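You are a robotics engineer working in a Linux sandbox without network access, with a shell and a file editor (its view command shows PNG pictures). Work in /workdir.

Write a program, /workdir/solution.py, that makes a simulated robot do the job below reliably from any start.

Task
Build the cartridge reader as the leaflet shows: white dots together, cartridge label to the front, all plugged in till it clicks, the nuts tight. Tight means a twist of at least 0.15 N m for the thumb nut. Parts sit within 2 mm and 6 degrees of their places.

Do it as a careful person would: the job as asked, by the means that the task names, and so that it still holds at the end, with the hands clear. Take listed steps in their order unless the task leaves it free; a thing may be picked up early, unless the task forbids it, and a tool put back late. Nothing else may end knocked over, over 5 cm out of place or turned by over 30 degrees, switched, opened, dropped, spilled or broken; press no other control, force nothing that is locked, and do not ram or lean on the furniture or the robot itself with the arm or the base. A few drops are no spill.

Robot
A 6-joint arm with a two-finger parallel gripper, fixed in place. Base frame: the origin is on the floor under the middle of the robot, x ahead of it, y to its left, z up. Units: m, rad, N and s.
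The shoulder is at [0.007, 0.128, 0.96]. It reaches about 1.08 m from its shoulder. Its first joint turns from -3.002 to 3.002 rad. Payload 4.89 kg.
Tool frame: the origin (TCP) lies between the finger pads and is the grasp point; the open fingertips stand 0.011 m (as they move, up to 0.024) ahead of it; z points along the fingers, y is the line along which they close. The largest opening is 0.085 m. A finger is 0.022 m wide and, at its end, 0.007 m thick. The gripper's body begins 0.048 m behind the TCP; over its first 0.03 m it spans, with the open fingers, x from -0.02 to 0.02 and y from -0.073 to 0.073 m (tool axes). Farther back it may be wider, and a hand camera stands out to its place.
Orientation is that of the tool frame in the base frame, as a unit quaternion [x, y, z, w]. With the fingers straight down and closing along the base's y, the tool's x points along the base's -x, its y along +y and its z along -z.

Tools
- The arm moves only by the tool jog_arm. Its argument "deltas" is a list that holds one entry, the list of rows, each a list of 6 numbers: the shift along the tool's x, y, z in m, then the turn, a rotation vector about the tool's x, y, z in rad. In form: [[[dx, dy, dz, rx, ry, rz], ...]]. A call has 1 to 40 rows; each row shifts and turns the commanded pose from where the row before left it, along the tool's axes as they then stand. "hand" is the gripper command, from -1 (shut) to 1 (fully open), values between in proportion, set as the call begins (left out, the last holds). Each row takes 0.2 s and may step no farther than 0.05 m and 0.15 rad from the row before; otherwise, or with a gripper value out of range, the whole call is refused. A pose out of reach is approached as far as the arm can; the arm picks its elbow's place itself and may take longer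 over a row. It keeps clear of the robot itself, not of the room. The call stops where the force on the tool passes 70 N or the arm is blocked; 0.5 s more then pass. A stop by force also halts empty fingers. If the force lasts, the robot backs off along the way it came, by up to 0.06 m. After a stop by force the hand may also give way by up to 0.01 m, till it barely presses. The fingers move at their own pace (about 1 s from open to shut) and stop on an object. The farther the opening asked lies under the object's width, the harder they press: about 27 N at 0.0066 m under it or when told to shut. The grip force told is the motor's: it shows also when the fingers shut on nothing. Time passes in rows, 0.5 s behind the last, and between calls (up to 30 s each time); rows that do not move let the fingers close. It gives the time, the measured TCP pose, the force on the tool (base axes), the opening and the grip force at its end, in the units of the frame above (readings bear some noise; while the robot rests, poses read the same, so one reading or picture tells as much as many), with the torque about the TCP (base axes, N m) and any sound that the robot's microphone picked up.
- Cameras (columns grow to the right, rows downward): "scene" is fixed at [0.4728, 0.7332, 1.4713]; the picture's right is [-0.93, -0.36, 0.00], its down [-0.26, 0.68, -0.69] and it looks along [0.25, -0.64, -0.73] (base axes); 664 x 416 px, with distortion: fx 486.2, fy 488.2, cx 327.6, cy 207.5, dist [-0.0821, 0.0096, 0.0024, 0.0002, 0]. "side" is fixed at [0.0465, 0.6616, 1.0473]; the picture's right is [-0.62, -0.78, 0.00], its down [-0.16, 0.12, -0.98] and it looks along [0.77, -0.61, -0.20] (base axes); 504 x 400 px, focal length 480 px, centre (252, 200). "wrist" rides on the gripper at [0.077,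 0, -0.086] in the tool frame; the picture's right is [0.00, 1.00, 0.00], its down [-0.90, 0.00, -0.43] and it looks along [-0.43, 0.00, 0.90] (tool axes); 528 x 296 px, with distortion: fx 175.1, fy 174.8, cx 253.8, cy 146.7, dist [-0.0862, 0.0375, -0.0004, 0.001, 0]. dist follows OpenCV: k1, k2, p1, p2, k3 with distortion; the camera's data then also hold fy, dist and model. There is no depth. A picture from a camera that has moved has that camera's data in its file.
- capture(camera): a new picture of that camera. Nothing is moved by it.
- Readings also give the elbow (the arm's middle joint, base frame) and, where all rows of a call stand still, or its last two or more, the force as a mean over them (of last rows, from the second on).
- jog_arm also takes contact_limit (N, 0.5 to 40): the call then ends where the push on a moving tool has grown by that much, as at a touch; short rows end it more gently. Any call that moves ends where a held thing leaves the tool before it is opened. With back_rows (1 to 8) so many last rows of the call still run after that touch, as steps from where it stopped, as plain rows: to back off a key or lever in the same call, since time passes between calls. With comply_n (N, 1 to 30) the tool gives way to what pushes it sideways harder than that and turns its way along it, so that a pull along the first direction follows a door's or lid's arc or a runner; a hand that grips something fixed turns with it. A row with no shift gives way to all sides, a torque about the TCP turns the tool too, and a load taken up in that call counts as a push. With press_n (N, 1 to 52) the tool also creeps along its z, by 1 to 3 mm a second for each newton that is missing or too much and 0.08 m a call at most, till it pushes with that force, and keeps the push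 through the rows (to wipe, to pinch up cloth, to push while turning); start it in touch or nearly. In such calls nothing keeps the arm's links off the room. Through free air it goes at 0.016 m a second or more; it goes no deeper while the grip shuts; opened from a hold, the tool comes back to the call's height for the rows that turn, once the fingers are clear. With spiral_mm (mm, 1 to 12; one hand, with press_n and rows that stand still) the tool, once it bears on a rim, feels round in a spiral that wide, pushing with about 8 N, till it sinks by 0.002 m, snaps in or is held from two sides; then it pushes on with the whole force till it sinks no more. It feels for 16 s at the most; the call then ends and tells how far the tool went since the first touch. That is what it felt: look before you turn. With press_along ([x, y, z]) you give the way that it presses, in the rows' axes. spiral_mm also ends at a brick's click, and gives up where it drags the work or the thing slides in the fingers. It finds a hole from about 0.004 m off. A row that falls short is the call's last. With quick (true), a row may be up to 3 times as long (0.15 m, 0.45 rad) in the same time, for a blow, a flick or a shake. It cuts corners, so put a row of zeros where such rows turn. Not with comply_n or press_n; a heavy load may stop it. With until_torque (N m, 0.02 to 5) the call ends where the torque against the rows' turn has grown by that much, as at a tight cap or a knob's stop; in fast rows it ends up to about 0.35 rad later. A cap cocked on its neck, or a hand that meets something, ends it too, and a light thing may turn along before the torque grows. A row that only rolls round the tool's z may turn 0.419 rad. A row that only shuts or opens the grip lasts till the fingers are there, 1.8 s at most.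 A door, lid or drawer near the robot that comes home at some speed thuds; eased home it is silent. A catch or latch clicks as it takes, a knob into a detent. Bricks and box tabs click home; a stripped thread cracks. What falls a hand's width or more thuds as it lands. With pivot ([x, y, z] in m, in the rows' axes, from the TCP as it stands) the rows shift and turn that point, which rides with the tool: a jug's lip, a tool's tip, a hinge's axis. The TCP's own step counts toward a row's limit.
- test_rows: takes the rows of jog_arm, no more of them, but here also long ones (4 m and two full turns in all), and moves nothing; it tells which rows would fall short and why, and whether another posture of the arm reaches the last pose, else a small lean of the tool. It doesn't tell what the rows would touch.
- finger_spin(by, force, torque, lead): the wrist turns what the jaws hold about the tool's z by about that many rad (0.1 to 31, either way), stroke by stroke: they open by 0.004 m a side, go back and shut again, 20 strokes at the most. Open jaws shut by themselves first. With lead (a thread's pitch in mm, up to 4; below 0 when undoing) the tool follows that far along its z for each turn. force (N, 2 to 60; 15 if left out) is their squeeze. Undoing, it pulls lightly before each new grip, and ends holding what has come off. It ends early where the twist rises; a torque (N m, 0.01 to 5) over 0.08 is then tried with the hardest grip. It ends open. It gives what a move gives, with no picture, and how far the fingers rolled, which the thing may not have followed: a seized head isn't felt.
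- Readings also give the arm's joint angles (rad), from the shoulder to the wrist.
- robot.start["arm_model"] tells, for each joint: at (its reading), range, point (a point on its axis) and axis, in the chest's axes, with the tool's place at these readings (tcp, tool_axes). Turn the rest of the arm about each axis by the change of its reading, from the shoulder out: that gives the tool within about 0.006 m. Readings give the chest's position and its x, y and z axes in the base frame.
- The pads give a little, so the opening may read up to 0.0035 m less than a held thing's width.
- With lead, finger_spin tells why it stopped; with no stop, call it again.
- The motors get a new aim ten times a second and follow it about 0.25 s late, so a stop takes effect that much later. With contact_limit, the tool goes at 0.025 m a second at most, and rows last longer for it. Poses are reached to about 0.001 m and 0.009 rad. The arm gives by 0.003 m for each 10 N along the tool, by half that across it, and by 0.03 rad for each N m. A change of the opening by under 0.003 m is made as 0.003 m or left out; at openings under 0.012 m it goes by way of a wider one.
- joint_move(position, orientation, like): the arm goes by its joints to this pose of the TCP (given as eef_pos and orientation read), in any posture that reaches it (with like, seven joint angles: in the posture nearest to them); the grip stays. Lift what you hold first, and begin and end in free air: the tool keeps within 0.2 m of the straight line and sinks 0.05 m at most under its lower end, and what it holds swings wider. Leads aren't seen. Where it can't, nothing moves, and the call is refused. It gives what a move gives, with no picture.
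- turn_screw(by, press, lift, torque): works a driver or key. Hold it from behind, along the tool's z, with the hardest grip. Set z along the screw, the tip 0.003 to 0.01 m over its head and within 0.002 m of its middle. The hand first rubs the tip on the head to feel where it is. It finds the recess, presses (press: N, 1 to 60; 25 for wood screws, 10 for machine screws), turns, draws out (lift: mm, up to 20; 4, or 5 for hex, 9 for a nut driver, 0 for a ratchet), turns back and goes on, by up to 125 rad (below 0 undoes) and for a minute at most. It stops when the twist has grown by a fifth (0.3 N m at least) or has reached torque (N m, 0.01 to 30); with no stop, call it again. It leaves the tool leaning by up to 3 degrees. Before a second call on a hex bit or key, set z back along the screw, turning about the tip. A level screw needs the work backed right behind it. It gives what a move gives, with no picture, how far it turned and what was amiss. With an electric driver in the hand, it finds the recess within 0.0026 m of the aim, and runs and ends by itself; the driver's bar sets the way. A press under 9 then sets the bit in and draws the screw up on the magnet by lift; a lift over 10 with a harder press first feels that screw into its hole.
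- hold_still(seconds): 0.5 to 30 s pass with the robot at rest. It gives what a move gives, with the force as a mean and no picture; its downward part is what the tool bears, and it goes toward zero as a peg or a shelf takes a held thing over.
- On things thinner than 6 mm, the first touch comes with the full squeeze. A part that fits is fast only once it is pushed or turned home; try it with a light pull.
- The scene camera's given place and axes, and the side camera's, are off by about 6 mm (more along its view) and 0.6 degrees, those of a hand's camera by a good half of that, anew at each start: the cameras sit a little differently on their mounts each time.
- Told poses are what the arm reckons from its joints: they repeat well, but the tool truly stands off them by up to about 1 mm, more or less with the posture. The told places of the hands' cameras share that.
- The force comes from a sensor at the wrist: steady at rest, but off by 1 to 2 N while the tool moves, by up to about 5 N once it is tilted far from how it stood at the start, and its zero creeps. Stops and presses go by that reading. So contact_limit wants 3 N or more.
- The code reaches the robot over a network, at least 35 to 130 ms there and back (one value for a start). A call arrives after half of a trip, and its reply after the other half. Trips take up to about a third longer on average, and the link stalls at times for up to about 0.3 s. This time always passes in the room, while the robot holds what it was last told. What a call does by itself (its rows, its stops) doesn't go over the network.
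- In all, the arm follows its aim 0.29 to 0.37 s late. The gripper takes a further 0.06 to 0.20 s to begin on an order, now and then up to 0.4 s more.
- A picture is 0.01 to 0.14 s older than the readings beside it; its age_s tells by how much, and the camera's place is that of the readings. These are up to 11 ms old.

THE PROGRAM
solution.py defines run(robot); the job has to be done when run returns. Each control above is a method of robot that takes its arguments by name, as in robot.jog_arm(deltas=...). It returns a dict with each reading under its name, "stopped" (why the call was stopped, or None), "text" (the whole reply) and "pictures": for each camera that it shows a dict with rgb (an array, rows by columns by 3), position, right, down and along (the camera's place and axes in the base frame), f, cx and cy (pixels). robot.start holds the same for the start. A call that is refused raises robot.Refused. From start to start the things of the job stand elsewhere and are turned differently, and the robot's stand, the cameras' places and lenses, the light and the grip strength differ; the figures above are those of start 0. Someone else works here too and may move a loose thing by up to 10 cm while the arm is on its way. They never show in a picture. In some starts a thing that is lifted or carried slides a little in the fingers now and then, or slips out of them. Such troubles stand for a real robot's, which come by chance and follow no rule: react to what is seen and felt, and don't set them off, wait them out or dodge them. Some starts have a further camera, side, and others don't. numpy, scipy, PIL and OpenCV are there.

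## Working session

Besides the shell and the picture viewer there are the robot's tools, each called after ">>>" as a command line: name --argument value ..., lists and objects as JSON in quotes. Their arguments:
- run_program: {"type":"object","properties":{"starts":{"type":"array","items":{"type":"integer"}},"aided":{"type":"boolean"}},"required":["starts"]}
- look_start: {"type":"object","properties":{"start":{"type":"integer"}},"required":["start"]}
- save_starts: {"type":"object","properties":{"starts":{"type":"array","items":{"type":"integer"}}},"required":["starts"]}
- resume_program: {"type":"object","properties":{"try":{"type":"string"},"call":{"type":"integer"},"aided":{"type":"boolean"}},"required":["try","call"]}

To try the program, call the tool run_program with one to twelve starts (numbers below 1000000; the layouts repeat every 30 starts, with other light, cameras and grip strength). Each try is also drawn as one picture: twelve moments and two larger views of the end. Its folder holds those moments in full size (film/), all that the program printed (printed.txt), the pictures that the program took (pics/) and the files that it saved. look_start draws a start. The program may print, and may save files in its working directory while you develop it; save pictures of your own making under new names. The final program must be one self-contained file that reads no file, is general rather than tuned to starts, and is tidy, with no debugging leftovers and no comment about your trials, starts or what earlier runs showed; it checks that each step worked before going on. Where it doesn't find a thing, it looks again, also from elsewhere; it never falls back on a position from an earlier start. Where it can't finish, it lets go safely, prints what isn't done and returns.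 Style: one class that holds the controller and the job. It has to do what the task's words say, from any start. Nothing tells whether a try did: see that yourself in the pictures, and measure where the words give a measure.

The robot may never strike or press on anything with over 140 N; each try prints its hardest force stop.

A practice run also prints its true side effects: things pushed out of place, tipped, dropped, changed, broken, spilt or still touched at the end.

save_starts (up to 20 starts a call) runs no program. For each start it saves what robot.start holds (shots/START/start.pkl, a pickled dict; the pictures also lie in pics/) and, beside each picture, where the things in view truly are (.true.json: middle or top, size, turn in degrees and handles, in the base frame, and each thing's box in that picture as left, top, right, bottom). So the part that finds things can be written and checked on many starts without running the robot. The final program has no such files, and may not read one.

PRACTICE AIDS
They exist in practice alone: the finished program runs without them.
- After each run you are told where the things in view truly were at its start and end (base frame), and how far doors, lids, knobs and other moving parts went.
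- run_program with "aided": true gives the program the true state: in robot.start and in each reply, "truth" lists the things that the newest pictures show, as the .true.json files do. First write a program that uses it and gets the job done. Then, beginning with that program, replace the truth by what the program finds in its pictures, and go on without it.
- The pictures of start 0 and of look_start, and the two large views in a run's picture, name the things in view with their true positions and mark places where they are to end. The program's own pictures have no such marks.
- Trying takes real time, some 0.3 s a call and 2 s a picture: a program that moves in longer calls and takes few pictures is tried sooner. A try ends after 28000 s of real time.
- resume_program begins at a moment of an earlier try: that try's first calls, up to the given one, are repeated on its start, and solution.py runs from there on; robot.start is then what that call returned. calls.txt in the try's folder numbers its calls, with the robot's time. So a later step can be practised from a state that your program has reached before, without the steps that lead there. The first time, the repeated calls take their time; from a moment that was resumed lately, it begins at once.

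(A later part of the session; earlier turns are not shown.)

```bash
        """Takes a part of that kind so that it sits square in the fingers."""
        for tries in range(8):
            rough = self.locate(kind)
            if self.covered(kind, rough):
                self.uncover(rough)
                continue
            self.standing.pop(kind, None)
            if kind != 'cartridge':
                for pose in self.upright(self.views, 'cartridge', rough[:3, 3], (90, 90))[:1]:
                    self.standing['cartridge'] = pose
            elif tilt_of(rough) < 45 and not self.upright(self.views, kind, rough[:3, 3], (9, 9), .5):
                self.pluck(kind, rough)
                continue
            part = self.measure(kind, rough)
            if part is None:
                self.lost, self.headroom = rough[:3, 3], min(self.headroom + 25, 130)
                continue
            self.note('found', kind, part)
            square = self.grasp(kind, part)
            self.lift(15)
            rests = [part, *(self.rests(kind, part) if kind in PINS else [])]
            flat = max(map(tilt_of, rests)) < 1 and part[2, 3] < self.mat[2, 3] + 3
            if kind not in PLATES and tilt_of(part) > 45:
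                (self.stand_up if square else self.relocate)()
            elif kind in HEADROOM or flat and (square or tries > 2 and self.held.width == KINDS[kind].width):
                return
            else:
                self.relocate()
        raise Setback("it couldn't be taken squarely")

    # Putting in

    def seated(self, seat):
        """The tool's pose with the held part in its seat."""
        if self.held.kind in ROUND:
            unwind = twist(self.aim) if apart(self.aim, seat) > 10 else 0
            seat = frame(seat[:3, 3], yaw_of(self.aim @ self.held.pose) - unwind)
        return seat @ np.linalg.inv(self.held.pose)

    def bring(self, seat):
        """Holds the part just over its seat's mouth and looks how it sits in the fingers."""
        kind, held, goal = self.held.kind, self.held, self.seated(seat)
        if kind in PLATES and apart(self.aim, goal) > 20:
            level = frame(self.base[:3, 3] + UP * 75, yaw_of(self.aim @ held.pose)) @ np.linalg.inv(held.pose)
            self.travel(shifted(level, (self.base - level)[:3, 3] * [1, 1, 0]))
        self.travel(shifted(goal, UP * (KINDS[kind].depth + 9)))
        seen = self.see_hold()
        self.note('slide', kind, seen is not None and step_between(self.held.pose, seen).round(1))
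        if seen is None:
            slid = kind in PLATES
        elif kind in PLATES:
            held.pose, slid = seen, False
        else:
            slid = all(np.abs(step_between(pose, seen)).max() > KINDS[kind].play
                       for pose in (held.pose, held.seen) if pose is not None)
        if slid and self.slides < 3:
            self.slides += 1
            self.put_back()
            raise Setback('it sits askew in the fingers')

    def slide_on(self, goal):
        """Lowers the held part over its stud or studs. Tells whether it is down, or for a nut, down to the thread."""
        kind = self.held.kind
        down, on_top = 6.5 if kind == 'nut' else 3, KINDS[kind].depth - 3.5
        for force in (8, 11, 14, 17):
            self.feel(shifted(goal, -UP), 4)
            self.note('touch', kind, self.height_over(goal))
            if self.height_over(goal) > down:
                self.press(force)
                self.note('plain', kind, step_between(goal, self.tool).round(1))
            if self.height_over(goal) > on_top:
                self.press(8, spiral_mm=4 if kind in ROUND else 3)
                self.note('spiral', kind, step_between(goal, self.tool).round(1))
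            if self.height_over(goal) <= down:
                return True
            if self.height_over(goal) > on_top and force > 8:
                break
            goal = shifted(self.tool, UP * -self.height_over(goal))
        return False

    def plug_in(self, goal):
        """Tries the held part around its seat with light pushes and pushes it home. Tells whether it went in."""
        kind = KINDS[self.held.kind]
        hover = kind.depth + 4
        for across, along in PROBES:
            aim = goal @ frame((along, across, 0))
            self.settle(shifted(aim, UP * hover))
            self.feel(aim, 4)
            touch = self.height_over(goal)
            self.note('touch', self.held.kind, step_between(goal, self.tool).round(1))
            self.press(13)
            self.note('pressed', self.held.kind, step_between(goal, self.tool).round(1))
            if self.clicked() or self.height_over(goal) < max(kind.bite, min(touch, kind.bite + 4) - 2.4):
                self.push_home()
                return True
            hover = self.height_over(goal) + 4
            self.move(shifted(self.tool, UP * 4))
        return False

    def clicked(self):
        """Whether the plug was heard to snap in, and not to pop out since."""
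        return self.told.rfind('snap') > self.told.rfind('pop')

    def push_home(self):
        """Pushes the held plug till it clicks. Tells whether it did."""
        for more in (0, 6, 10):
            if not self.clicked():
                self.press(KINDS[self.held.kind].push + more)
        return self.clicked()

    def insert(self, seat):
        """Puts the held part into its seat, or back where it came from unless it hangs on the studs."""
        kind = KINDS[self.held.kind]
        self.bring(seat)
        goal = self.seated(seat)
        self.settle(shifted(goal, UP * (kind.depth + 4)))
        if not (self.plug_in if kind.push else self.slide_on)(goal):
            if kind.push or self.height_over(goal) > kind.depth - 7:
                self.lift(max(kind.depth + 9 - self.height_over(goal), 10))
                self.put_back()
            raise Setback("it wouldn't go into its place")

    def reseat(self, kind, part, seat):
        """Takes hold of a part that rests over its seat and brings it home, or else takes it away again."""
        push = KINDS[kind].push
        self.grasp(kind, part)
        self.regrips += 1
        if push and self.clicked():
            self.press(push + 6)
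        elif not (self.push_home() if push else self.slide_on(self.seated(seat)) or self.regrips < 3):
            self.lift(KINDS[kind].depth + 9)
            self.relocate()

    def tighten(self):
        """Spins the held nut down till it takes the twist; with a harder squeeze if it should be down by then."""
        self.held = None
        for squeeze in (15, 15, 15, 25, 35, 45):
            if not self.tight:
                self.call('finger_spin', by=31, force=squeeze, lead=.8, torque=TWIST)
                self.tight = 'rose to the torque' in self.reply['text']
        self.move(shifted(self.aim, UP * 35), 12)

    # Checking

    def spot(self, kind, seat):
        """The pose of a part that the latest views show at its seat or just over it, or None."""
        if kind in PLATES:
            return self.measure(kind, seat)
        if kind in PINS:
            poses = [read_dot(self.views, kind, shifted(seat, UP * rise), (5, 5, 5, 0, 0, 0)) for rise in (0, 4)]
            return next((pose for pose in poses if pose is not None), None)
        found = [pair for rise in (0, 5) for pair in search(self.views, kind, seat[:3, 3] + UP * rise, (8, 8), False)]
        score, pose = max(found, key=lambda pair: pair[0], default=(0, seat))
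        outline, _, high, _ = MODELS[kind][0]
        same = share(self.views, 'same', carry(seat, np.c_[.7 * outline, np.full(len(outline), high)])).mean()
        self.note('score', kind, str(round(score, 2)), str(round(same, 2)))
        if score < KINDS[kind].score * .6 or same > .55:
            return None
        solids = [MODELS[kind][0], (disc(4), 9.8, 45)] if kind == 'spacer' else MODELS[kind]
        return refine(self.views, solids, frame(pose[:3, 3], yaw_of(seat)), (3, 3, 3, 0, 0, 0))

    def inspect(self, kind, place):
        """Looks at the work and follows the base. Tells the part's pose if it is at its place or just over it."""
        for view in self.look_at_work():
            if kind == 'cartridge':
                view.shades['same'] = 1 - morphed(np.uint8(view.shades['orange']), cv2.MORPH_CLOSE, 25)
            else:
                view.shades['same'] = unchanged(view, self.record)
        self.track_base(self.done)
        pose = self.spot(kind, self.base @ frame(place))
        if pose is None:
            return None
        if kind in ('spacer', *PLATES):
            self.track_base([*self.done, (kind, place)])
        off = step_between(self.base @ frame(place), pose)
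        self.note('sits', kind, pose, off[[0, 1, 2, 5]].round(1))
        return pose if np.hypot(*off[:2]) < 2.5 and abs(off[5]) < 6 else None

    def standing_off(self, kind, place, pose):
        """How far a part stands over its seat."""
        if pose is None:
            return np.inf
        return abs(pose[2, 3] - self.base[2, 3] - place[2]) + max(tilt_of(pose) - .5, 0) * 2 * (kind in PLATES)

    def accept(self, kind, height):
        """Whether a part is home, by what was heard and felt and by its height over its seat."""
        if KINDS[kind].push:
            return self.clicked() and (self.regrips > 0 or not 1.6 < height < np.inf)
        if kind == 'nut':
            return self.tight and height < 2.5
        return height < 2

    # The job

    def prepare(self):
        """Gets to know the bench, the camera and the bare base."""
        self.find_base()
        self.survey()
        self.calibrate()
        self.measure_base()
        self.record = self.look_at_work()
        self.list_standing()

    def install(self, kind, place):
        """Puts a part of that kind in its place, makes it fast and checks it."""
        self.begin_step()
        resting, stray, deadline = None, None, self.reply['time'] + PATIENCE
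        while self.reply['time'] < deadline:
            self.tight = False
            try:
                if stray is not None and self.failures_at(stray) < 5:
                    self.pluck(kind, stray)
                if resting is None:
                    self.fetch(kind)
                    self.insert(self.base @ frame(place))
                else:
                    self.reseat(kind, resting, self.base @ frame(place))
                if kind == 'nut' and self.held:
                    self.tighten()
            except Setback as setback:
                print(f'Another try at the {kind}: {setback}.')
            self.let_go()
            resting = self.inspect(kind, place)
            if self.accept(kind, self.standing_off(kind, place, resting)):
                self.done.append((kind, place))
                self.record = self.views
                self.note('done', kind, self.base @ frame(place))
                return
            stray = self.stray(kind) if resting is None else None
            if self.lost is None:
                self.lost = carry(self.base, place)
        raise Unfinished(f"the {kind} couldn't be put in its place")

    def withdraw(self):
        """Puts back what is still held, and clears the work."""
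        with suppress(Setback, self.robot.Refused):
            if self.held:
                self.put_back()
        self.let_go()
        self.move(shifted(self.aim, UP * 80))

    def build(self):
        try:
            self.prepare()
            for kind, place in STEPS:
                self.install(kind, place)
            print('The cartridge reader is built.')
        except Exception as trouble:  # Whatever ends the job, the hand has to let go safely.
            print(f'Stopped: {trouble}. Not done:', ', '.join(kind for kind, _ in STEPS[len(self.done):]))
        self.withdraw()


def run(robot):
    Builder(robot).build()
E
cat > mk.sh <<'E'
#!/bin/bash
# ./mk.sh -> final program (hooks stripped);  ./mk.sh "LAST=6;SKIP_SPIN=1;RESUME=('019_start1',3)" -> dev build
cd /workdir; cat head.py job.py > main.py
if [ -z "$1" ]; then python - <<'P'
import re
s=open('main.py').read()
s=s.replace("    def note(self, *what):\n        pass\n\n","")
s=re.sub(r"(?m)^ *self\.note\(.*\n","",s)
open('solution.py','w').write(s)
P
else (cat main.py dev.py; echo "LAST=99;LENIENT=0;SKIP_SPIN=0;RESUME=None;EXTRA=None;FAULTS=None;RECHECK=0;$1") > solution.py; fi
python -c "import ast;ast.parse(open('solution.py').read())"
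E
./mk.sh; awk 'length>120{print FILENAME": "FNR": "length}' solution.py; wc solution.py; grep -n "note" solution.py; sed -n '/^def refine/,/^class Setback/p' solution.py
```

```text
 1564 10499 80351 solution.py
def refine(views, solids, start, *options):
    """The pose near start in which the model explains the views best."""
    return fit(patches_of(views, solids, start), solids, start, *options).pose


class Unfinished(Exception):
    """The job can't go on."""


class Setback(Exception):
```

```bash
cd /workdir && ls && cat mk.sh && wc -l head.py job.py solution.py dev.py
```

```text
P0.npy
a.txt
b.txt
ba0.py
cam.py
cart.pkl
cases.py
d0.npy
dev.py
devbase.py
dims.json
dims_base.json
dims_cartridge.json
dims_chip.json
dims_controller.json
dims_cover.json
dims_display.json
dims_knob.json
dims_nut.json
dims_spacer.json
ds.py
e.py
eyes.pkl
geo.py
head.py
head_v1.py
head_v2.py
head_v3.py
head_v4.py
head_v5.py
head_v6.py
head_v8.py
head_v9.py
job.py
job_v1.py
job_v2.py
job_v3.py
job_v4.py
job_v5.py
job_v6.py
job_v8.py
job_v9.py
lay.py
lg.py
lib.py
lib2.py
main.py
mk.sh
models.py
mon.py
out.txt
ov.py
pics
plates.pkl
plug.py
pv.py
runs
sh.sh
sheet.py
shots
sol_024.py
solution.py
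start0
sum.sh
t1.py
t10.py
t11.py
t12.py
t13.py
t14.py
t15.py
t16.py
t17.py
t18.py
t19.py
t2.py
t20.py
t21.py
t22.py
t23.py
t24.py
t25.py
t26.py
t27.py
t28.py
t29.py
t3.py
t30.py
t31.py
t32.py
t33.py
t34.py
t35.py
t36.py
t37.py
t38.py
t39.py
t4.py
t40.py
t41.py
t42.py
t43.py
t44.py
t45.py
t46.py
t47.py
t48.py
t49.py
t5.py
t50.py
t51.py
t52.py
t53.py
t54.py
t55.py
t56.py
t57.py
t58.py
t59.py
t6.py
t7.py
t8.py
t9.py
tr.py
v
#!/bin/bash
# ./mk.sh -> final program (hooks stripped);  ./mk.sh "LAST=6;SKIP_SPIN=1;RESUME=('019_start1',3)" -> dev build
cd /workdir; cat head.py job.py > main.py
if [ -z "$1" ]; then python - <<'P'
import re
s=open('main.py').read()
s=s.replace("    def note(self, *what):\n        pass\n\n","")
s=re.sub(r"(?m)^ *self\.note\(.*\n","",s)
open('solution.py','w').write(s)
P
else (cat main.py dev.py; echo "LAST=99;LENIENT=0;SKIP_SPIN=0;RESUME=None;EXTRA=None;FAULTS=None;RECHECK=0;$1") > solution.py; fi
python -c "import ast;ast.parse(open('solution.py').read())"
   703 head.py
   883 job.py
  1564 solution.py
   171 dev.py
  3321 total
```

```bash
cd /workdir && sed -n 1,520p main.py
```

```text
"""Builds the cartridge reader as its leaflet shows.

The hand camera is first checked against the board's rings. Each part is then found by its colours, measured by fitting
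a model to four close views, gripped, and put in its place by touch. A look at the work follows every step: a part that
isn't home is pressed again or fetched anew, and one that has fallen over is first turned upright.

Lengths are in mm, angles in degrees, forces in N. Poses are 4 x 4 matrices in the robot's frame.
"""
from collections import namedtuple
from contextlib import suppress
from itertools import product
from types import SimpleNamespace

import cv2
import numpy as np
from scipy.optimize import least_squares, linprog
from scipy.spatial.transform import Rotation, Slerp

cv2.setNumThreads(1)
UP = np.array([0., 0., 1.])


# Poses and outlines

def frame(place=(0, 0, 0), yaw=0., pitch=0., roll=0.):
    """The pose with that place and those angles."""
    pose = np.eye(4)
    pose[:3, :3] = Rotation.from_euler('ZYX', [yaw, pitch, roll], degrees=True).as_matrix()
    pose[:3, 3] = place
    return pose


def hand_pose(place, heading, lean=0.):
    """The tool pointing down, turned to a heading and leant about its closing line."""
    return frame(place, heading, 180 + lean)


def shifted(pose, shift):
    """The pose shifted along the robot's axes."""
    return frame(shift) @ pose


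def nudged(pose, step):
    """The pose shifted by step[:3] and turned by step[3:6], along its own axes."""
    change = np.eye(4)
    change[:3, :3] = cv2.Rodrigues(np.radians(step[3:6]))[0]
    change[:3, 3] = step[:3]
    return pose @ change


def step_between(a, b):
    """The step that nudges one pose into another."""
    change = np.linalg.inv(a) @ b
    return np.r_[change[:3, 3], Rotation.from_matrix(change[:3, :3]).as_rotvec(degrees=True)]


def carry(pose, points):
    """Points that are given in a pose's own frame, in the frame around it."""
    return np.asarray(points, float) @ pose[:3, :3].T + pose[:3, 3]


def seen_from(pose, points):
    """Points in a pose's own frame."""
    return carry(np.linalg.inv(pose), points)


def apart(a, b):
    return np.hypot(*(a[:2, 3] - b[:2, 3]))


def yaw_of(pose):
    return np.degrees(np.arctan2(-pose[0, 1], pose[1, 1]))


def tilt_of(pose):
    return np.degrees(np.arccos(np.clip(pose[2, 2], -1, 1)))


def wrap(angle):
    return (angle + 180) % 360 - 180


def box(x, y, at=(0, 0), corner=0):
    """The outline of a rectangle, x by y, with rounded corners if asked."""
    angles = np.radians([[a + b for b in ((0, 45, 90) if corner else (45,))] for a in (0, 90, 180, 270)])
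    signs = np.array([[1, 1], [-1, 1], [-1, -1], [1, -1]])[:, None]
    arcs = corner * np.stack([np.cos(angles), np.sin(angles)], -1)
    return (signs * [x / 2 - corner, y / 2 - corner] + arcs).reshape(-1, 2) + at


def disc(diameter, at=(0, 0)):
    """The outline of a polygon that is as large as a circle."""
    angles = np.linspace(0, 2 * np.pi, 16 if diameter > 6 else 10, endpoint=False)
    return np.c_[np.cos(angles), np.sin(angles)] * diameter / 2 * (1 + 3.3 / len(angles) ** 2) + at


# The kit. In each part's own frame x points to the back of the reader, y to its left, and z = 0 is the part's foot.

STUDS = np.array([[52., 75, 0], [-52, 75, 0], [52, -75, 0], [-52, -75, 0]])
# The leaflet's steps, with each part's place in the frame of the base.
STEPS = [
    *(('spacer', (x, y, 10)) for x, y, _ in STUDS), ('board', (0, 0, 12.9)),
    ('chip', (8, 42, 22)), ('chip', (-28, 42, 22)), ('display', (-30, -10, 23.5)), ('controller', (8, -10, 23.5)),
    ('cover', (40, 0, 21.2)), *(('nut', (x, y, 46)) for x, y, _ in STUDS),
    ('knob', (-12, -50, 48.5)), ('cartridge', (40, 0, 24.5))]
# Each kind is gripped across its x, with the fingertips at tips. It shows with at least that score, may slide in the
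# fingers by play and goes that deep into its seat. A plug has bitten once so little is left, and takes that push.
Kind = namedtuple('Kind', 'tips width score play depth bite push', defaults=(0, 0))
KINDS = dict(
    spacer=Kind((0, 0, 1.5), 12.5, .55, 1.5, 46),
    board=Kind((40, 0, 10.5), 16.5, .5, 0, 36),
    chip=Kind((0, 0, 4.5), 16, .45, .6, 4, 2.2, 24),
    display=Kind((0, 0, 6), 26.8, .2, .6, 7, 4.2, 26),
    controller=Kind((0, 0, 5.5), 18.4, .18, .6, 7, 4.2, 26),
    cover=Kind((0, 0, 26), 18.7, .88, 0, 35),
    nut=Kind((0, 0, 3), 20, .42, 1, 10),
    knob=Kind((0, 0, 5), 19.5, .5, 1, 12, 3, 20),
    cartridge=Kind((0, 0, 42), 9, .25, .8, 32, 7, 25))
# How the things look. A solid is an outline, its lower and upper end (swapped for a hole), and the shade of its top.
MODELS = dict(
    base=[(box(126, 172, corner=6), 0, 10, 'slate'), (box(6.4, 70.4, (-59, 0)), 10, 10, None)],
    spacer=[(disc(13.2), 0, 9.8, 'white'), (disc(5.4), 9.8, 0, None)],
    board=[(box(124, 170), 7, 8.6, 'purple'), (box(17, 62, (40, 0)), 8.6, 20.6, 'dark')],
    chip=[(box(16, 35), 0, 5.3, None), (box(13.4, 36.2), 4.8, 8.2, 'dark'),
          (box(4.7, 21, (0, -3.2)), 8.2, 8.2, None), (disc(4.4, (0, 14.3)), 8.2, 8.2, 'white')],
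    display=[(box(25.6, 32.3), 4.5, 8.2, None), (box(27.3, 42), 8.2, 9.6, 'red'),
             (disc(4.3, (0, 17.4)), 9.6, 9.6, 'white'), (box(19.4, 32.7, (0, -2.8)), 9.6, 12.3, 'grey')],
    controller=[(box(18, 41), 1, 8.2, None), (box(18, 44.5), 8.2, 9.8, 'navy'),
                (disc(4.4, (0, 17.9)), 9.8, 9.8, 'white'), (box(8.2, 8.2, (0, .9)), 9.8, 10.3, 'dim'),
                (box(7, 8.6, (0, -18.5)), 9.8, 12.4, 'grey')],
    cover=[(box(18.6, 61.4), 25, 33.6, 'dark')],
    nut=[(disc(21.3), 3.8, 11.8, 'shiny'), (disc(5.5), 11.8, 2, 'dim')],
    knob=[(disc(19.7), 0, 14.5, 'red')],
    cartridge=[(box(8.7, 51.5), 5.5, 58, 'orange'), (box(2.8, 14.2, (-2.3, 0)), 58, 58, 'white')],
    cartridge_edge=[(box(8.7, 52), 0, 55, 'orange')])
# How the round parts look when they have fallen on their heads.
HEADS = dict(
    nut=[(disc(21.3), 0, 8), (disc(11), 8, 11.8), (disc(5.5), 11.8, 2)],
    knob=[(disc(19.7), 0, 14.5), (disc(6), 14.5, 4)])
# What else stands in the fingers' way: the mat with its pegs and ribs, studs, sockets, the shaft, the clear plate.
BULK = dict(
    mat=[(box(300, 640, (-10, 0)), -4, 0), *((box(3, 3, (-110, y)), 0, 5) for y in (-66, -22, 22, 66)),
         *((box(90, 3, (65, y)), 0, 7) for y in (155, 275))],
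    base=[(box(4, 4, stud[:2]), 10, 56) for stud in STUDS],
    board=[*((box(17, 37, (x, 42)), 8.6, 12.6) for x in (8, -28)), (box(18, 42, (8, -10)), 8.6, 17),
           (box(26, 33, (-30, -10)), 8.6, 17), (box(6, 6, (-12, -50)), 8.6, 47)],
    cover=[(box(126, 172, (-40, 0)), 0, 24)])
# The gold rings and white dots on the board.
RINGS = STUDS + UP * 8.6
DOTS = np.array([[8., 66, 8.6], [-28, 66, 8.6], [8, 16, 8.6], [-30, 11, 8.6]])
ROUND = ('spacer', 'nut', 'knob')
PLATES = ('board', 'cover')
# The parts that stand on two rows of pins: half the distance between the rows, and half their length.
PINS = dict(chip=(7.6, 17), display=(11.4, 15), controller=(7.6, 19))
# The rims of the flat parts as they lie: half their sides, and their middle.
RIMS = dict(board=((62, 85, 0), (0, 0, 8.6)), cover=((62.75, 85.75, 0), (-40, 0, 24.1)),
            cartridge=((29.5, 26.2, 0), (0, 0, 4.4)))
# How much higher the hand has to stay while such a part lies wherever it fell.
HEADROOM = dict(board=80, cover=80, cartridge=50)
# Where a plug is tried, across and along its seat.
PROBES = [(0, 0), (.9, 0), (-.9, 0), (0, 1.3), (0, -1.3), (.9, 1.3), (-.9, -1.3), (.9, -1.3), (-.9, 1.3)]
BENCH = 744  # about how high the mat lies
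MOUNT = frame((76.8, 0, -86), 90, 0, -25.49)  # the hand camera in the tool's frame
GIVE = .48  # how far the arm and the work give under a push, in mm for each newton
TWIST = .22  # N m, with a margin over the 0.15 that counts as tight
PATIENCE = 1200  # the seconds that one part may take before the job is given up


# The arm's reach and the parts' shapes

def swing(place):
    """The first joint's angle with the tool above a place."""
    x, y = place[0] - 60, place[1]
    return np.degrees(np.arctan2(y, x) - np.arcsin(133 / max(np.hypot(x, y), 200)))


def twist(pose):
    """The tool's heading away from the middle of the wrist's range."""
    return wrap(yaw_of(pose) - swing(pose[:3, 3]))


def overreach(pose):
    """By how much the arm would have to be longer for a pose."""
    x, y, z = carry(pose, [0, 0, -242]) - [60, 0, 960]
    return np.hypot(np.sqrt(max(x * x + y * y - 133 ** 2, 0)) - 100, z) - 803


def within_reach(pose, tip):
    """The tool's pose, leant outward about its fingertips where the arm wouldn't reach it from above."""
    tips = carry(pose, UP * tip)
    lean = nudged(frame(tips), np.r_[0, 0, 0, np.cross(tips, UP) / np.hypot(*tips[:2])]) @ frame(-tips)
    for _ in range(30):
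        if max(overreach(pose), overreach(pose @ frame(UP * -80))) > 0:
            pose = lean @ pose
    return pose


def tip_ahead(opening):
    """How far the fingertips stand ahead of the TCP."""
    return np.interp(opening, [15, 25, 35, 45, 60, 85], [24, 23.5, 22.7, 21.4, 18.4, 11.5])


def finger_sweep(tool, width, opening):
    """Points on the underside of the room that the fingers and their links take while they close to a width."""
    tips = [(x, y, 0) for x in np.linspace(-11, 11, 9) for y in np.linspace(width / 2 + 1, opening / 2 + 7.5, 6)]
    links = [(x, opening / 2 + y, -z) for x in np.linspace(-18, 18, 9)
             for y, z in ((11, 18), (14, 36), (19, 38), (24, 41), (28, 44), (32, 50), (33, 56))]
    side = np.array(tips + links) + UP * tip_ahead(width)
    return carry(tool, np.r_[side, side * [1, -1, 1]])


def corners(*solids):
    """The corners of solids, each one's lower ones first."""
    return np.concatenate([np.c_[solid[0], np.full(len(solid[0]), z)] for solid in solids for z in solid[1:3]])


def body(kind, pose):
    """The corners of a part in a pose, and its foot."""
    return carry(pose, np.r_[corners(*MODELS[kind], *BULK.get(kind, [])), np.zeros((1, 3))])


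def waist(kind):
    """The middle of a part's body, in its own frame."""
    return UP * np.mean(MODELS[kind][0][1:3])


def tipped(kind, middle, heading, tilt):
    """The pose of a part that is tipped toward the camera's side of a hand with that heading."""
    return frame(middle, heading, -tilt) @ frame(-waist(kind), -90 * (kind in ROUND))


def laid(kind, spot, heading, tilt):
    """The pose of a tipped part that lies on a spot."""
    pose = tipped(kind, spot, heading, tilt)
    return shifted(pose, UP * (spot[2] - body(kind, pose)[:, 2].min()))


def size_of(kind):
    """How far apart the fingers hold a part along each of its axes."""
    size = np.ptp(body(kind, np.eye(4)), axis=0)
    size[:2 if kind in ROUND else 1] = KINDS[kind].width
    return size


def width_of(kind, part, tool):
    """How wide a part is between the fingers of the tool."""
    return size_of(kind)[np.abs(tool[:3, 1] @ part[:3, :3]).argmax()]


def grips(kind, part, yaw):
    """The ways to grip a part: its pose, turned from yaw in steps if it is round, and that of the fingertips."""
    tilt, turns, tips = tilt_of(part), yaw + np.arange(0, 360, 15), KINDS[kind].tips
    if kind not in ROUND and (kind in PLATES or tilt < 45):
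        return [(part, part @ hand_pose(tips, side)) for side in (90, -90, 0, 180)[:4 if kind in PINS else 2]]
    if tilt < 1:
        options = [(frame(part[:3, 3], turn), frame(part[:3, 3], turn) @ hand_pose(tips, 90)) for turn in turns]
        return [option for option in options if abs(twist(option[1])) < 98]
    middle, toward = carry(part, waist(kind)), np.degrees(np.arctan2(-part[1, 2], -part[0, 2]))
    depth, sides = (7, (0, 180, 90, -90)) if tilt > 45 else (4, (0, 180))
    headings = [yaw_of(part)] if kind in PINS else turns if tilt > 179 else [toward]
    return [(part if kind in PINS else tipped(kind, middle, turn, tilt), hand_pose(middle - UP * depth, turn + side))
            for turn in headings for side in sides]


# Views of the hand camera

def make_view(picture, gap, opening, eye, gains):
    """A view from a picture whose told place lies by gap off the arm's readings."""
    told = frame(np.array(picture['position']) * 1000 - gap)
    u, _, vt = np.linalg.svd(np.array([picture['right'], picture['down'], picture['along']]).T)
    told[:3, :3] = u @ vt
    view = SimpleNamespace(
        rgb=np.asarray(picture['rgb'], np.float32) * gains, told=told, tool=told @ np.linalg.inv(MOUNT), eye=eye,
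        focal=np.array([picture['f'], picture.get('fy', picture['f'])]),
        centre=np.array([picture['cx'], picture['cy']]), dist=picture.get('dist', np.zeros(5)))
    view.free, view.shades = unhidden(view, opening), shades(view.rgb)
    return view


def project(view, points, eye=None):
    """The pixels of points. eye holds the corrections of the told camera: pose, centre and focal length in percent."""
    eye = view.eye if eye is None else eye
    camera = nudged(view.told, eye)
    local = (np.asarray(points, float) - camera[:3, 3]) @ camera[:3, :3]
    x, y = np.moveaxis(np.clip(local[..., :2] / np.maximum(local[..., 2:], 1), -2, 2), -1, 0)
    k1, k2, p1, p2, k3 = view.dist
    r2 = x * x + y * y
    radial = 1 + r2 * (k1 + r2 * (k2 + r2 * k3))
    bent = np.stack([x * radial + 2 * p1 * x * y + p2 * (r2 + 2 * x * x),
                     y * radial + 2 * p2 * x * y + p1 * (r2 + 2 * y * y)], -1)
    return bent * view.focal * (1 + eye[8] / 100) + view.centre + eye[6:8]


def unhidden(view, opening):
    """The mask of the pixels that the gripper doesn't cover."""
    half, tip = opening / 2, tip_ahead(opening)
    pad = [(x, half + y, tip - z) for x in (-11, 11) for y, z in ((0, 0), (8, 0), (0, 38), (14, 38))]
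    link = [(x, y, z) for x in (-18, 18)
            for y, z in ((half, tip - 38), (half + 28, tip - 40), (80, -55), (80, -70), (8, -55))]
    palm = [(x, y, z) for x, z in ((20, -46), (-20, -46), (40, -70)) for y in (-75, 75)]
    free = np.ones(view.rgb.shape[:2], np.uint8)
    for solid, side in product((pad, link, palm), (1, -1)):
        pixels = project(view, carry(view.tool, np.array(solid) * [1, side, 1]))
        cv2.fillConvexPoly(free, cv2.convexHull(pixels.round().astype(np.int32)), 0)
    return cv2.erode(free, np.ones((5, 5), np.uint8), borderValue=0)


def shades(rgb):
    """Masks of the colours that tell the things apart."""
    rgb = blurred(rgb, .6)
    hue, strength, value = cv2.split(cv2.cvtColor(rgb, cv2.COLOR_RGB2HSV))

    def tint(low, high, least):
        return ((hue - low) % 360 < high - low) & (strength > least) & (value > 60)

    mat, table = tint(190, 214.5, .5), tint(125, 190, .17)
    grey = (strength * value < 55) & ~table
    dark, white, brass = grey & (value < 125), (strength < .33) & (value > 140) & ~table, tint(30, 90, .12)
    return dict(
        mat=mat, table=table, ground=mat | table, clear=tint(125, 220, .1) & (value > 90) & ~dark,
        grey=grey, dark=dark, dim=value < 145, black=dark & (strength * value < 25),
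        white=white, brass=brass | grey & (value > 215), shiny=brass | white,
        slate=tint(200, 235, .15) & ~mat, navy=tint(214.5, 245, .2), purple=tint(240, 300, .2),
        red=tint(-22, 12, .25), orange=tint(13, 33, .45), warm=rgb[..., 0] > rgb[..., 1:].max(2) + 10)


def colour_balance(view):
    """The gains that give the mat and the table their usual colours."""
    colours = [np.median(view.rgb[view.shades[name] & (view.free > 0)], 0) for name in ('mat', 'table')]
    return np.float32([150, 275, 318]) / sum(colours)


def blurred(image, sigma):
    return cv2.GaussianBlur(image, (0, 0), sigma)


def morphed(image, operation, size):
    return cv2.morphologyEx(image, operation, np.ones((size, size), np.uint8))


def sample(view, image, points, blend=cv2.INTER_LINEAR):
    """The values of an image of the view at a table of points."""
    return cv2.remap(image, project(view, points).astype(np.float32), None, blend)


def shows(view, name, points):
    """Whether the view has a free sight of that shade at each of a table of points."""
    return sample(view, view.shades[name] * view.free, points, cv2.INTER_NEAREST)


def share(views, name, points):
    """For each point, the share of the views with a free sight of it that show that shade there."""
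    free = np.sum([sample(view, view.free, points[None], cv2.INTER_NEAREST) for view in views], 0)
    return (np.sum([shows(view, name, points[None]) for view in views], 0) / np.maximum(free, 1))[0]


def lattice(pose, half, step):
    """A table of points on the xy plane of a pose; rows go with x, columns with y."""
    n = np.round(np.broadcast_to(half, 2) / step).astype(int)
    x, y = np.mgrid[-n[0]:n[0] + 1, -n[1]:n[1] + 1] * step
    return carry(pose, np.stack([x, y, 0 * x], -1))


def plan(view, pose, half, step):
    """The view laid onto the xy plane of a pose, and where that is seen."""
    points = lattice(pose, half, step)
    return sample(view, view.rgb, points, cv2.INTER_CUBIC), sample(view, view.free, points, cv2.INTER_NEAREST) > 0


def shade_plans(views, names, pose, half, step):
    """Top views of some shades on the xy plane of a pose, each place taken from the nearest views."""
    points = lattice(pose, half, step)
    sums, total = np.zeros((len(names), *points.shape[:2])), 1e-40
    for view in views:
        pixels = project(view, points).astype(np.float32)
        nearness = ((points - view.told[:3, 3]) ** 2).sum(-1) ** -4.
        weight = cv2.remap(view.free, pixels, None, cv2.INTER_NEAREST) * nearness
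        sums += [cv2.remap(np.float32(view.shades[name]), pixels, None, cv2.INTER_LINEAR) * weight for name in names]
        total += weight
    return np.float32(sums / total)


def room_map(views, middle, half, name):
    """Level points around middle, 2 mm apart, and at which of them any of the views shows that shade."""
    points = lattice(frame(middle), half, 2)
    return points, np.max([shows(view, name, points) for view in views], 0)


def lumps(points, filled):
    """The patches of a top view: their points, and the sides and pose of the rectangle around each, longest in y."""
    count, labels = cv2.connectedComponents(morphed(np.uint8(filled), cv2.MORPH_OPEN, 3))
    for patch in (points[labels == k] for k in range(1, count)):
        centre, sides, angle = cv2.minAreaRect(np.float32(patch[:, :2]))
        pose = frame((*centre, patch[0, 2]), angle + 90 * (sides[0] > sides[1]))
        yield SimpleNamespace(points=patch, width=min(sides) + 2, length=max(sides) + 2, pose=pose)


def unchanged(view, earlier):
    """Where a view shows the same as the earlier one that was taken from its place."""
    old = min(earlier, key=lambda other: np.abs(other.told - view.told).sum())
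    now, then = blurred(view.rgb, .7), blurred(old.rgb, .7)
    then *= np.median(now / (then + 1), (0, 1))
    change = np.maximum(now - morphed(then, cv2.MORPH_DILATE, 3), morphed(then, cv2.MORPH_ERODE, 3) - now)
    return morphed(np.uint8(change.max(2) < 18), cv2.MORPH_OPEN, 5)


def came_along(before, after, pose):
    """Whether the plate in that pose has moved with the hand from one view to the next, rather than stayed."""
    first, seen = plan(before, pose, (55, 80), 1.)
    stayed, still_seen = plan(after, pose, (55, 80), 1.)
    moved, _ = plan(after, after.tool @ np.linalg.inv(before.tool) @ pose, (55, 80), 1.)
    seen &= still_seen
    return np.abs(moved - first)[seen].sum() < np.abs(stayed - first)[seen].sum()


# Finding things roughly

def search(views, kind, middle, half, on_ground=True):
    """Places around middle that look like that kind of thing: (score, pose), best first."""
    solids = MODELS[kind]
    outline, _, high, shade = next(solid for solid in solids if solid[3])
    size = np.hypot(*outline.T).max() + 7
    step = 1.25 if size < 50 else 2.5
    around = shade if not on_ground else 'clear' if kind == 'cartridge' else 'ground'
    names = [*sorted({solid[3] for solid in solids if solid[3]}), around]
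    n = round(size / step)
    plans = shade_plans(views, names, frame(middle + UP * high), np.add(half, n * step), step)
    if not on_ground:
        plans[-1] = 1 - plans[-1]
    yaws = [0] if kind in ROUND else np.arange(0, 360, 10 if size < 50 else 5)
    scores = []
    for yaw in yaws:
        labels = np.zeros((2 * n + 1, 2 * n + 1), np.uint8)
        for outline, _, _, name in solids:
            pixels = (outline @ frame(yaw=yaw)[1::-1, :2].T / step + n) * 16
            cv2.fillConvexPoly(labels, pixels.round().astype(np.int32), names.index(name) + 1 if name else 99, shift=4)
        away = cv2.distanceTransform(np.uint8(labels == 0), cv2.DIST_L2, 3) * step
        labels[(away > 2.5) & (away < 6.5)] = len(names)
        masks = [np.float32(labels == k + 1) for k in range(len(names))]
        scores.append(np.prod([
            (cv2.matchTemplate(image, mask / mask.sum(), cv2.TM_CCORR) + .02) ** min(1, mask.sum() * step ** 2 / 70)
            for image, mask in zip(plans, masks)], 0))
    best, peaks = np.max(scores, 0), []
    while len(peaks) < 8 and best.max() > .15:
        i, j = np.unravel_index(best.argmax(), best.shape)
        place = middle + np.r_[(np.array([i, j]) - np.array(best.shape) // 2) * step, 0]
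        peaks.append((float(best[i, j]), frame(place, yaws[np.argmax([score[i, j] for score in scores])])))
        cv2.circle(best, (int(j), int(i)), round(size / step * .7), 0, -1)
    return peaks


def outline_map(view, kind):
    """Where the view shows the outline of a flat part; a line that stands alone counts most."""
    if kind == 'cover':
        marks = np.clip((morphed(view.rgb[..., 0], cv2.MORPH_TOPHAT, 4) - 8) / 14, 0, 1)
    else:
        solid = morphed(np.float32(view.shades['purple' if kind == 'board' else 'warm']), cv2.MORPH_CLOSE, 9)
        marks = morphed(solid, cv2.MORPH_GRADIENT, 2)
    return marks * view.free / (blurred(marks, 4) + .1)


def search_outline(views, kind, middle, half):
    """The score and pose of a plate or a fallen cartridge around middle. In four close views it may lean, too."""
    slant, counted = (35, 4) if len(views) == 4 else (3, 2)
    size, centre = RIMS[kind]
    outlines = [outline_map(view, kind) for view in views]
    square = np.array([(*point, 0) for s in np.linspace(-.85, .85, 5) for point in ((1, s), (-1, s), (s, 1), (s, -1))])
    chance = np.random.default_rng(0)
    guesses = chance.uniform(-1, 1, (30000, 6)) * [*half, slant, 90, slant, slant]
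    guesses[:, :3] += middle + UP * max(slant, centre[2])
    spread = np.repeat([.75, 46 / size[0]], 3) * np.where([1, 1, 0, 1, 0, 0], 1, slant / 35)
    for blur in np.geomspace(7, 1.2, 16):
        turns = Rotation.from_euler('ZYX', guesses[:, 3:], degrees=True).inv().as_matrix()
        rims = guesses[:, None, :3] + square * size @ turns
        scores = np.sort([sample(view, blurred(outline, blur) ** .5, rims).mean(1)
                          for view, outline in zip(views, outlines)], 0)[-counted:].mean(0)
        best = guesses[np.argsort(-scores)[:400]]
        guesses = np.r_[best, best.repeat(20, 0) + chance.normal(0, blur * spread, (8000, 6))]
    # The outline is the same both ways round: a plate's dark slot or the cartridge's white label tells which.
    if kind in PLATES:
        marks, images = square * [7.5, 29, 0] + [40, 0, 10], [np.float32(view.shades['black']) for view in views]
    else:
        marks = np.r_[square * [9, 15, 0] + [14, 0, 4], square[:, ::-1] * [0, 6, 3] + [29, 0, 0]]
        images = [view.rgb.min(2) for view in views]
    pose = max((frame(best[0, :3], *best[0, 3:]) @ frame(yaw=turn) for turn in (0, 180)),
               key=lambda way: sum(sample(*pair, carry(way, [marks])).sum() for pair in zip(views, images)))
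    to_foot = frame(np.negative(centre)) if kind in PLATES else frame((-29, 0, 0), 0, 90)
    return scores.max() * (tilt_of(pose) < 50), pose @ to_foot


# Measuring things by their marks and rims

def spot_mark(view, pose, point, outer, inner, reach):
    """The pixel of a bright ring or dot that lies within reach of a point of a part, or None."""
    step, margin = .4, outer + 2
    around = pose @ frame(point)
    image, seen = plan(view, around, margin + reach, step)
    n = round(margin / step)
    radius = np.hypot(*np.mgrid[-n:n + 1, -n:n + 1]) * step
    shape = blurred(np.float32((radius < outer) & (radius >= inner)), 1.8)
    match = cv2.matchTemplate(image @ np.float32([1, 1, -.5]), shape, cv2.TM_CCOEFF_NORMED)
    i, j = np.unravel_index(match.argmax(), match.shape)
    if match[i, j] < .75 or min(i, j) == 0 or max(i, j) == len(match) - 1:
        return None
    if seen[i:i + 2 * n, j:j + 2 * n].mean() < .95:
        return None
    peak = [k + (a - c) / (a + c - 2 * b) / 2 - len(match) // 2
            for k, (a, b, c) in ((i, match[i - 1:i + 2, j]), (j, match[i, j - 1:j + 2]))]
    return project(view, carry(around, [peak[0] * step, peak[1] * step, 0]))


def board_marks(view, pose, reach):
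    """The board's rings, and from close by its dots, that the view shows: (view, point, pixel) for each."""
    marks = [(point, spot_mark(view, pose, point, 6.6, 2.5, reach)) for point in RINGS]
    if reach <= 3:
        marks += [(point, spot_mark(view, pose, point, 2.2, 0, reach)) for point in DOTS]
    return [(view, point, pixel) for point, pixel in marks if pixel is not None]


def adjust(marks, pose, slack, eye_slack=None):
```

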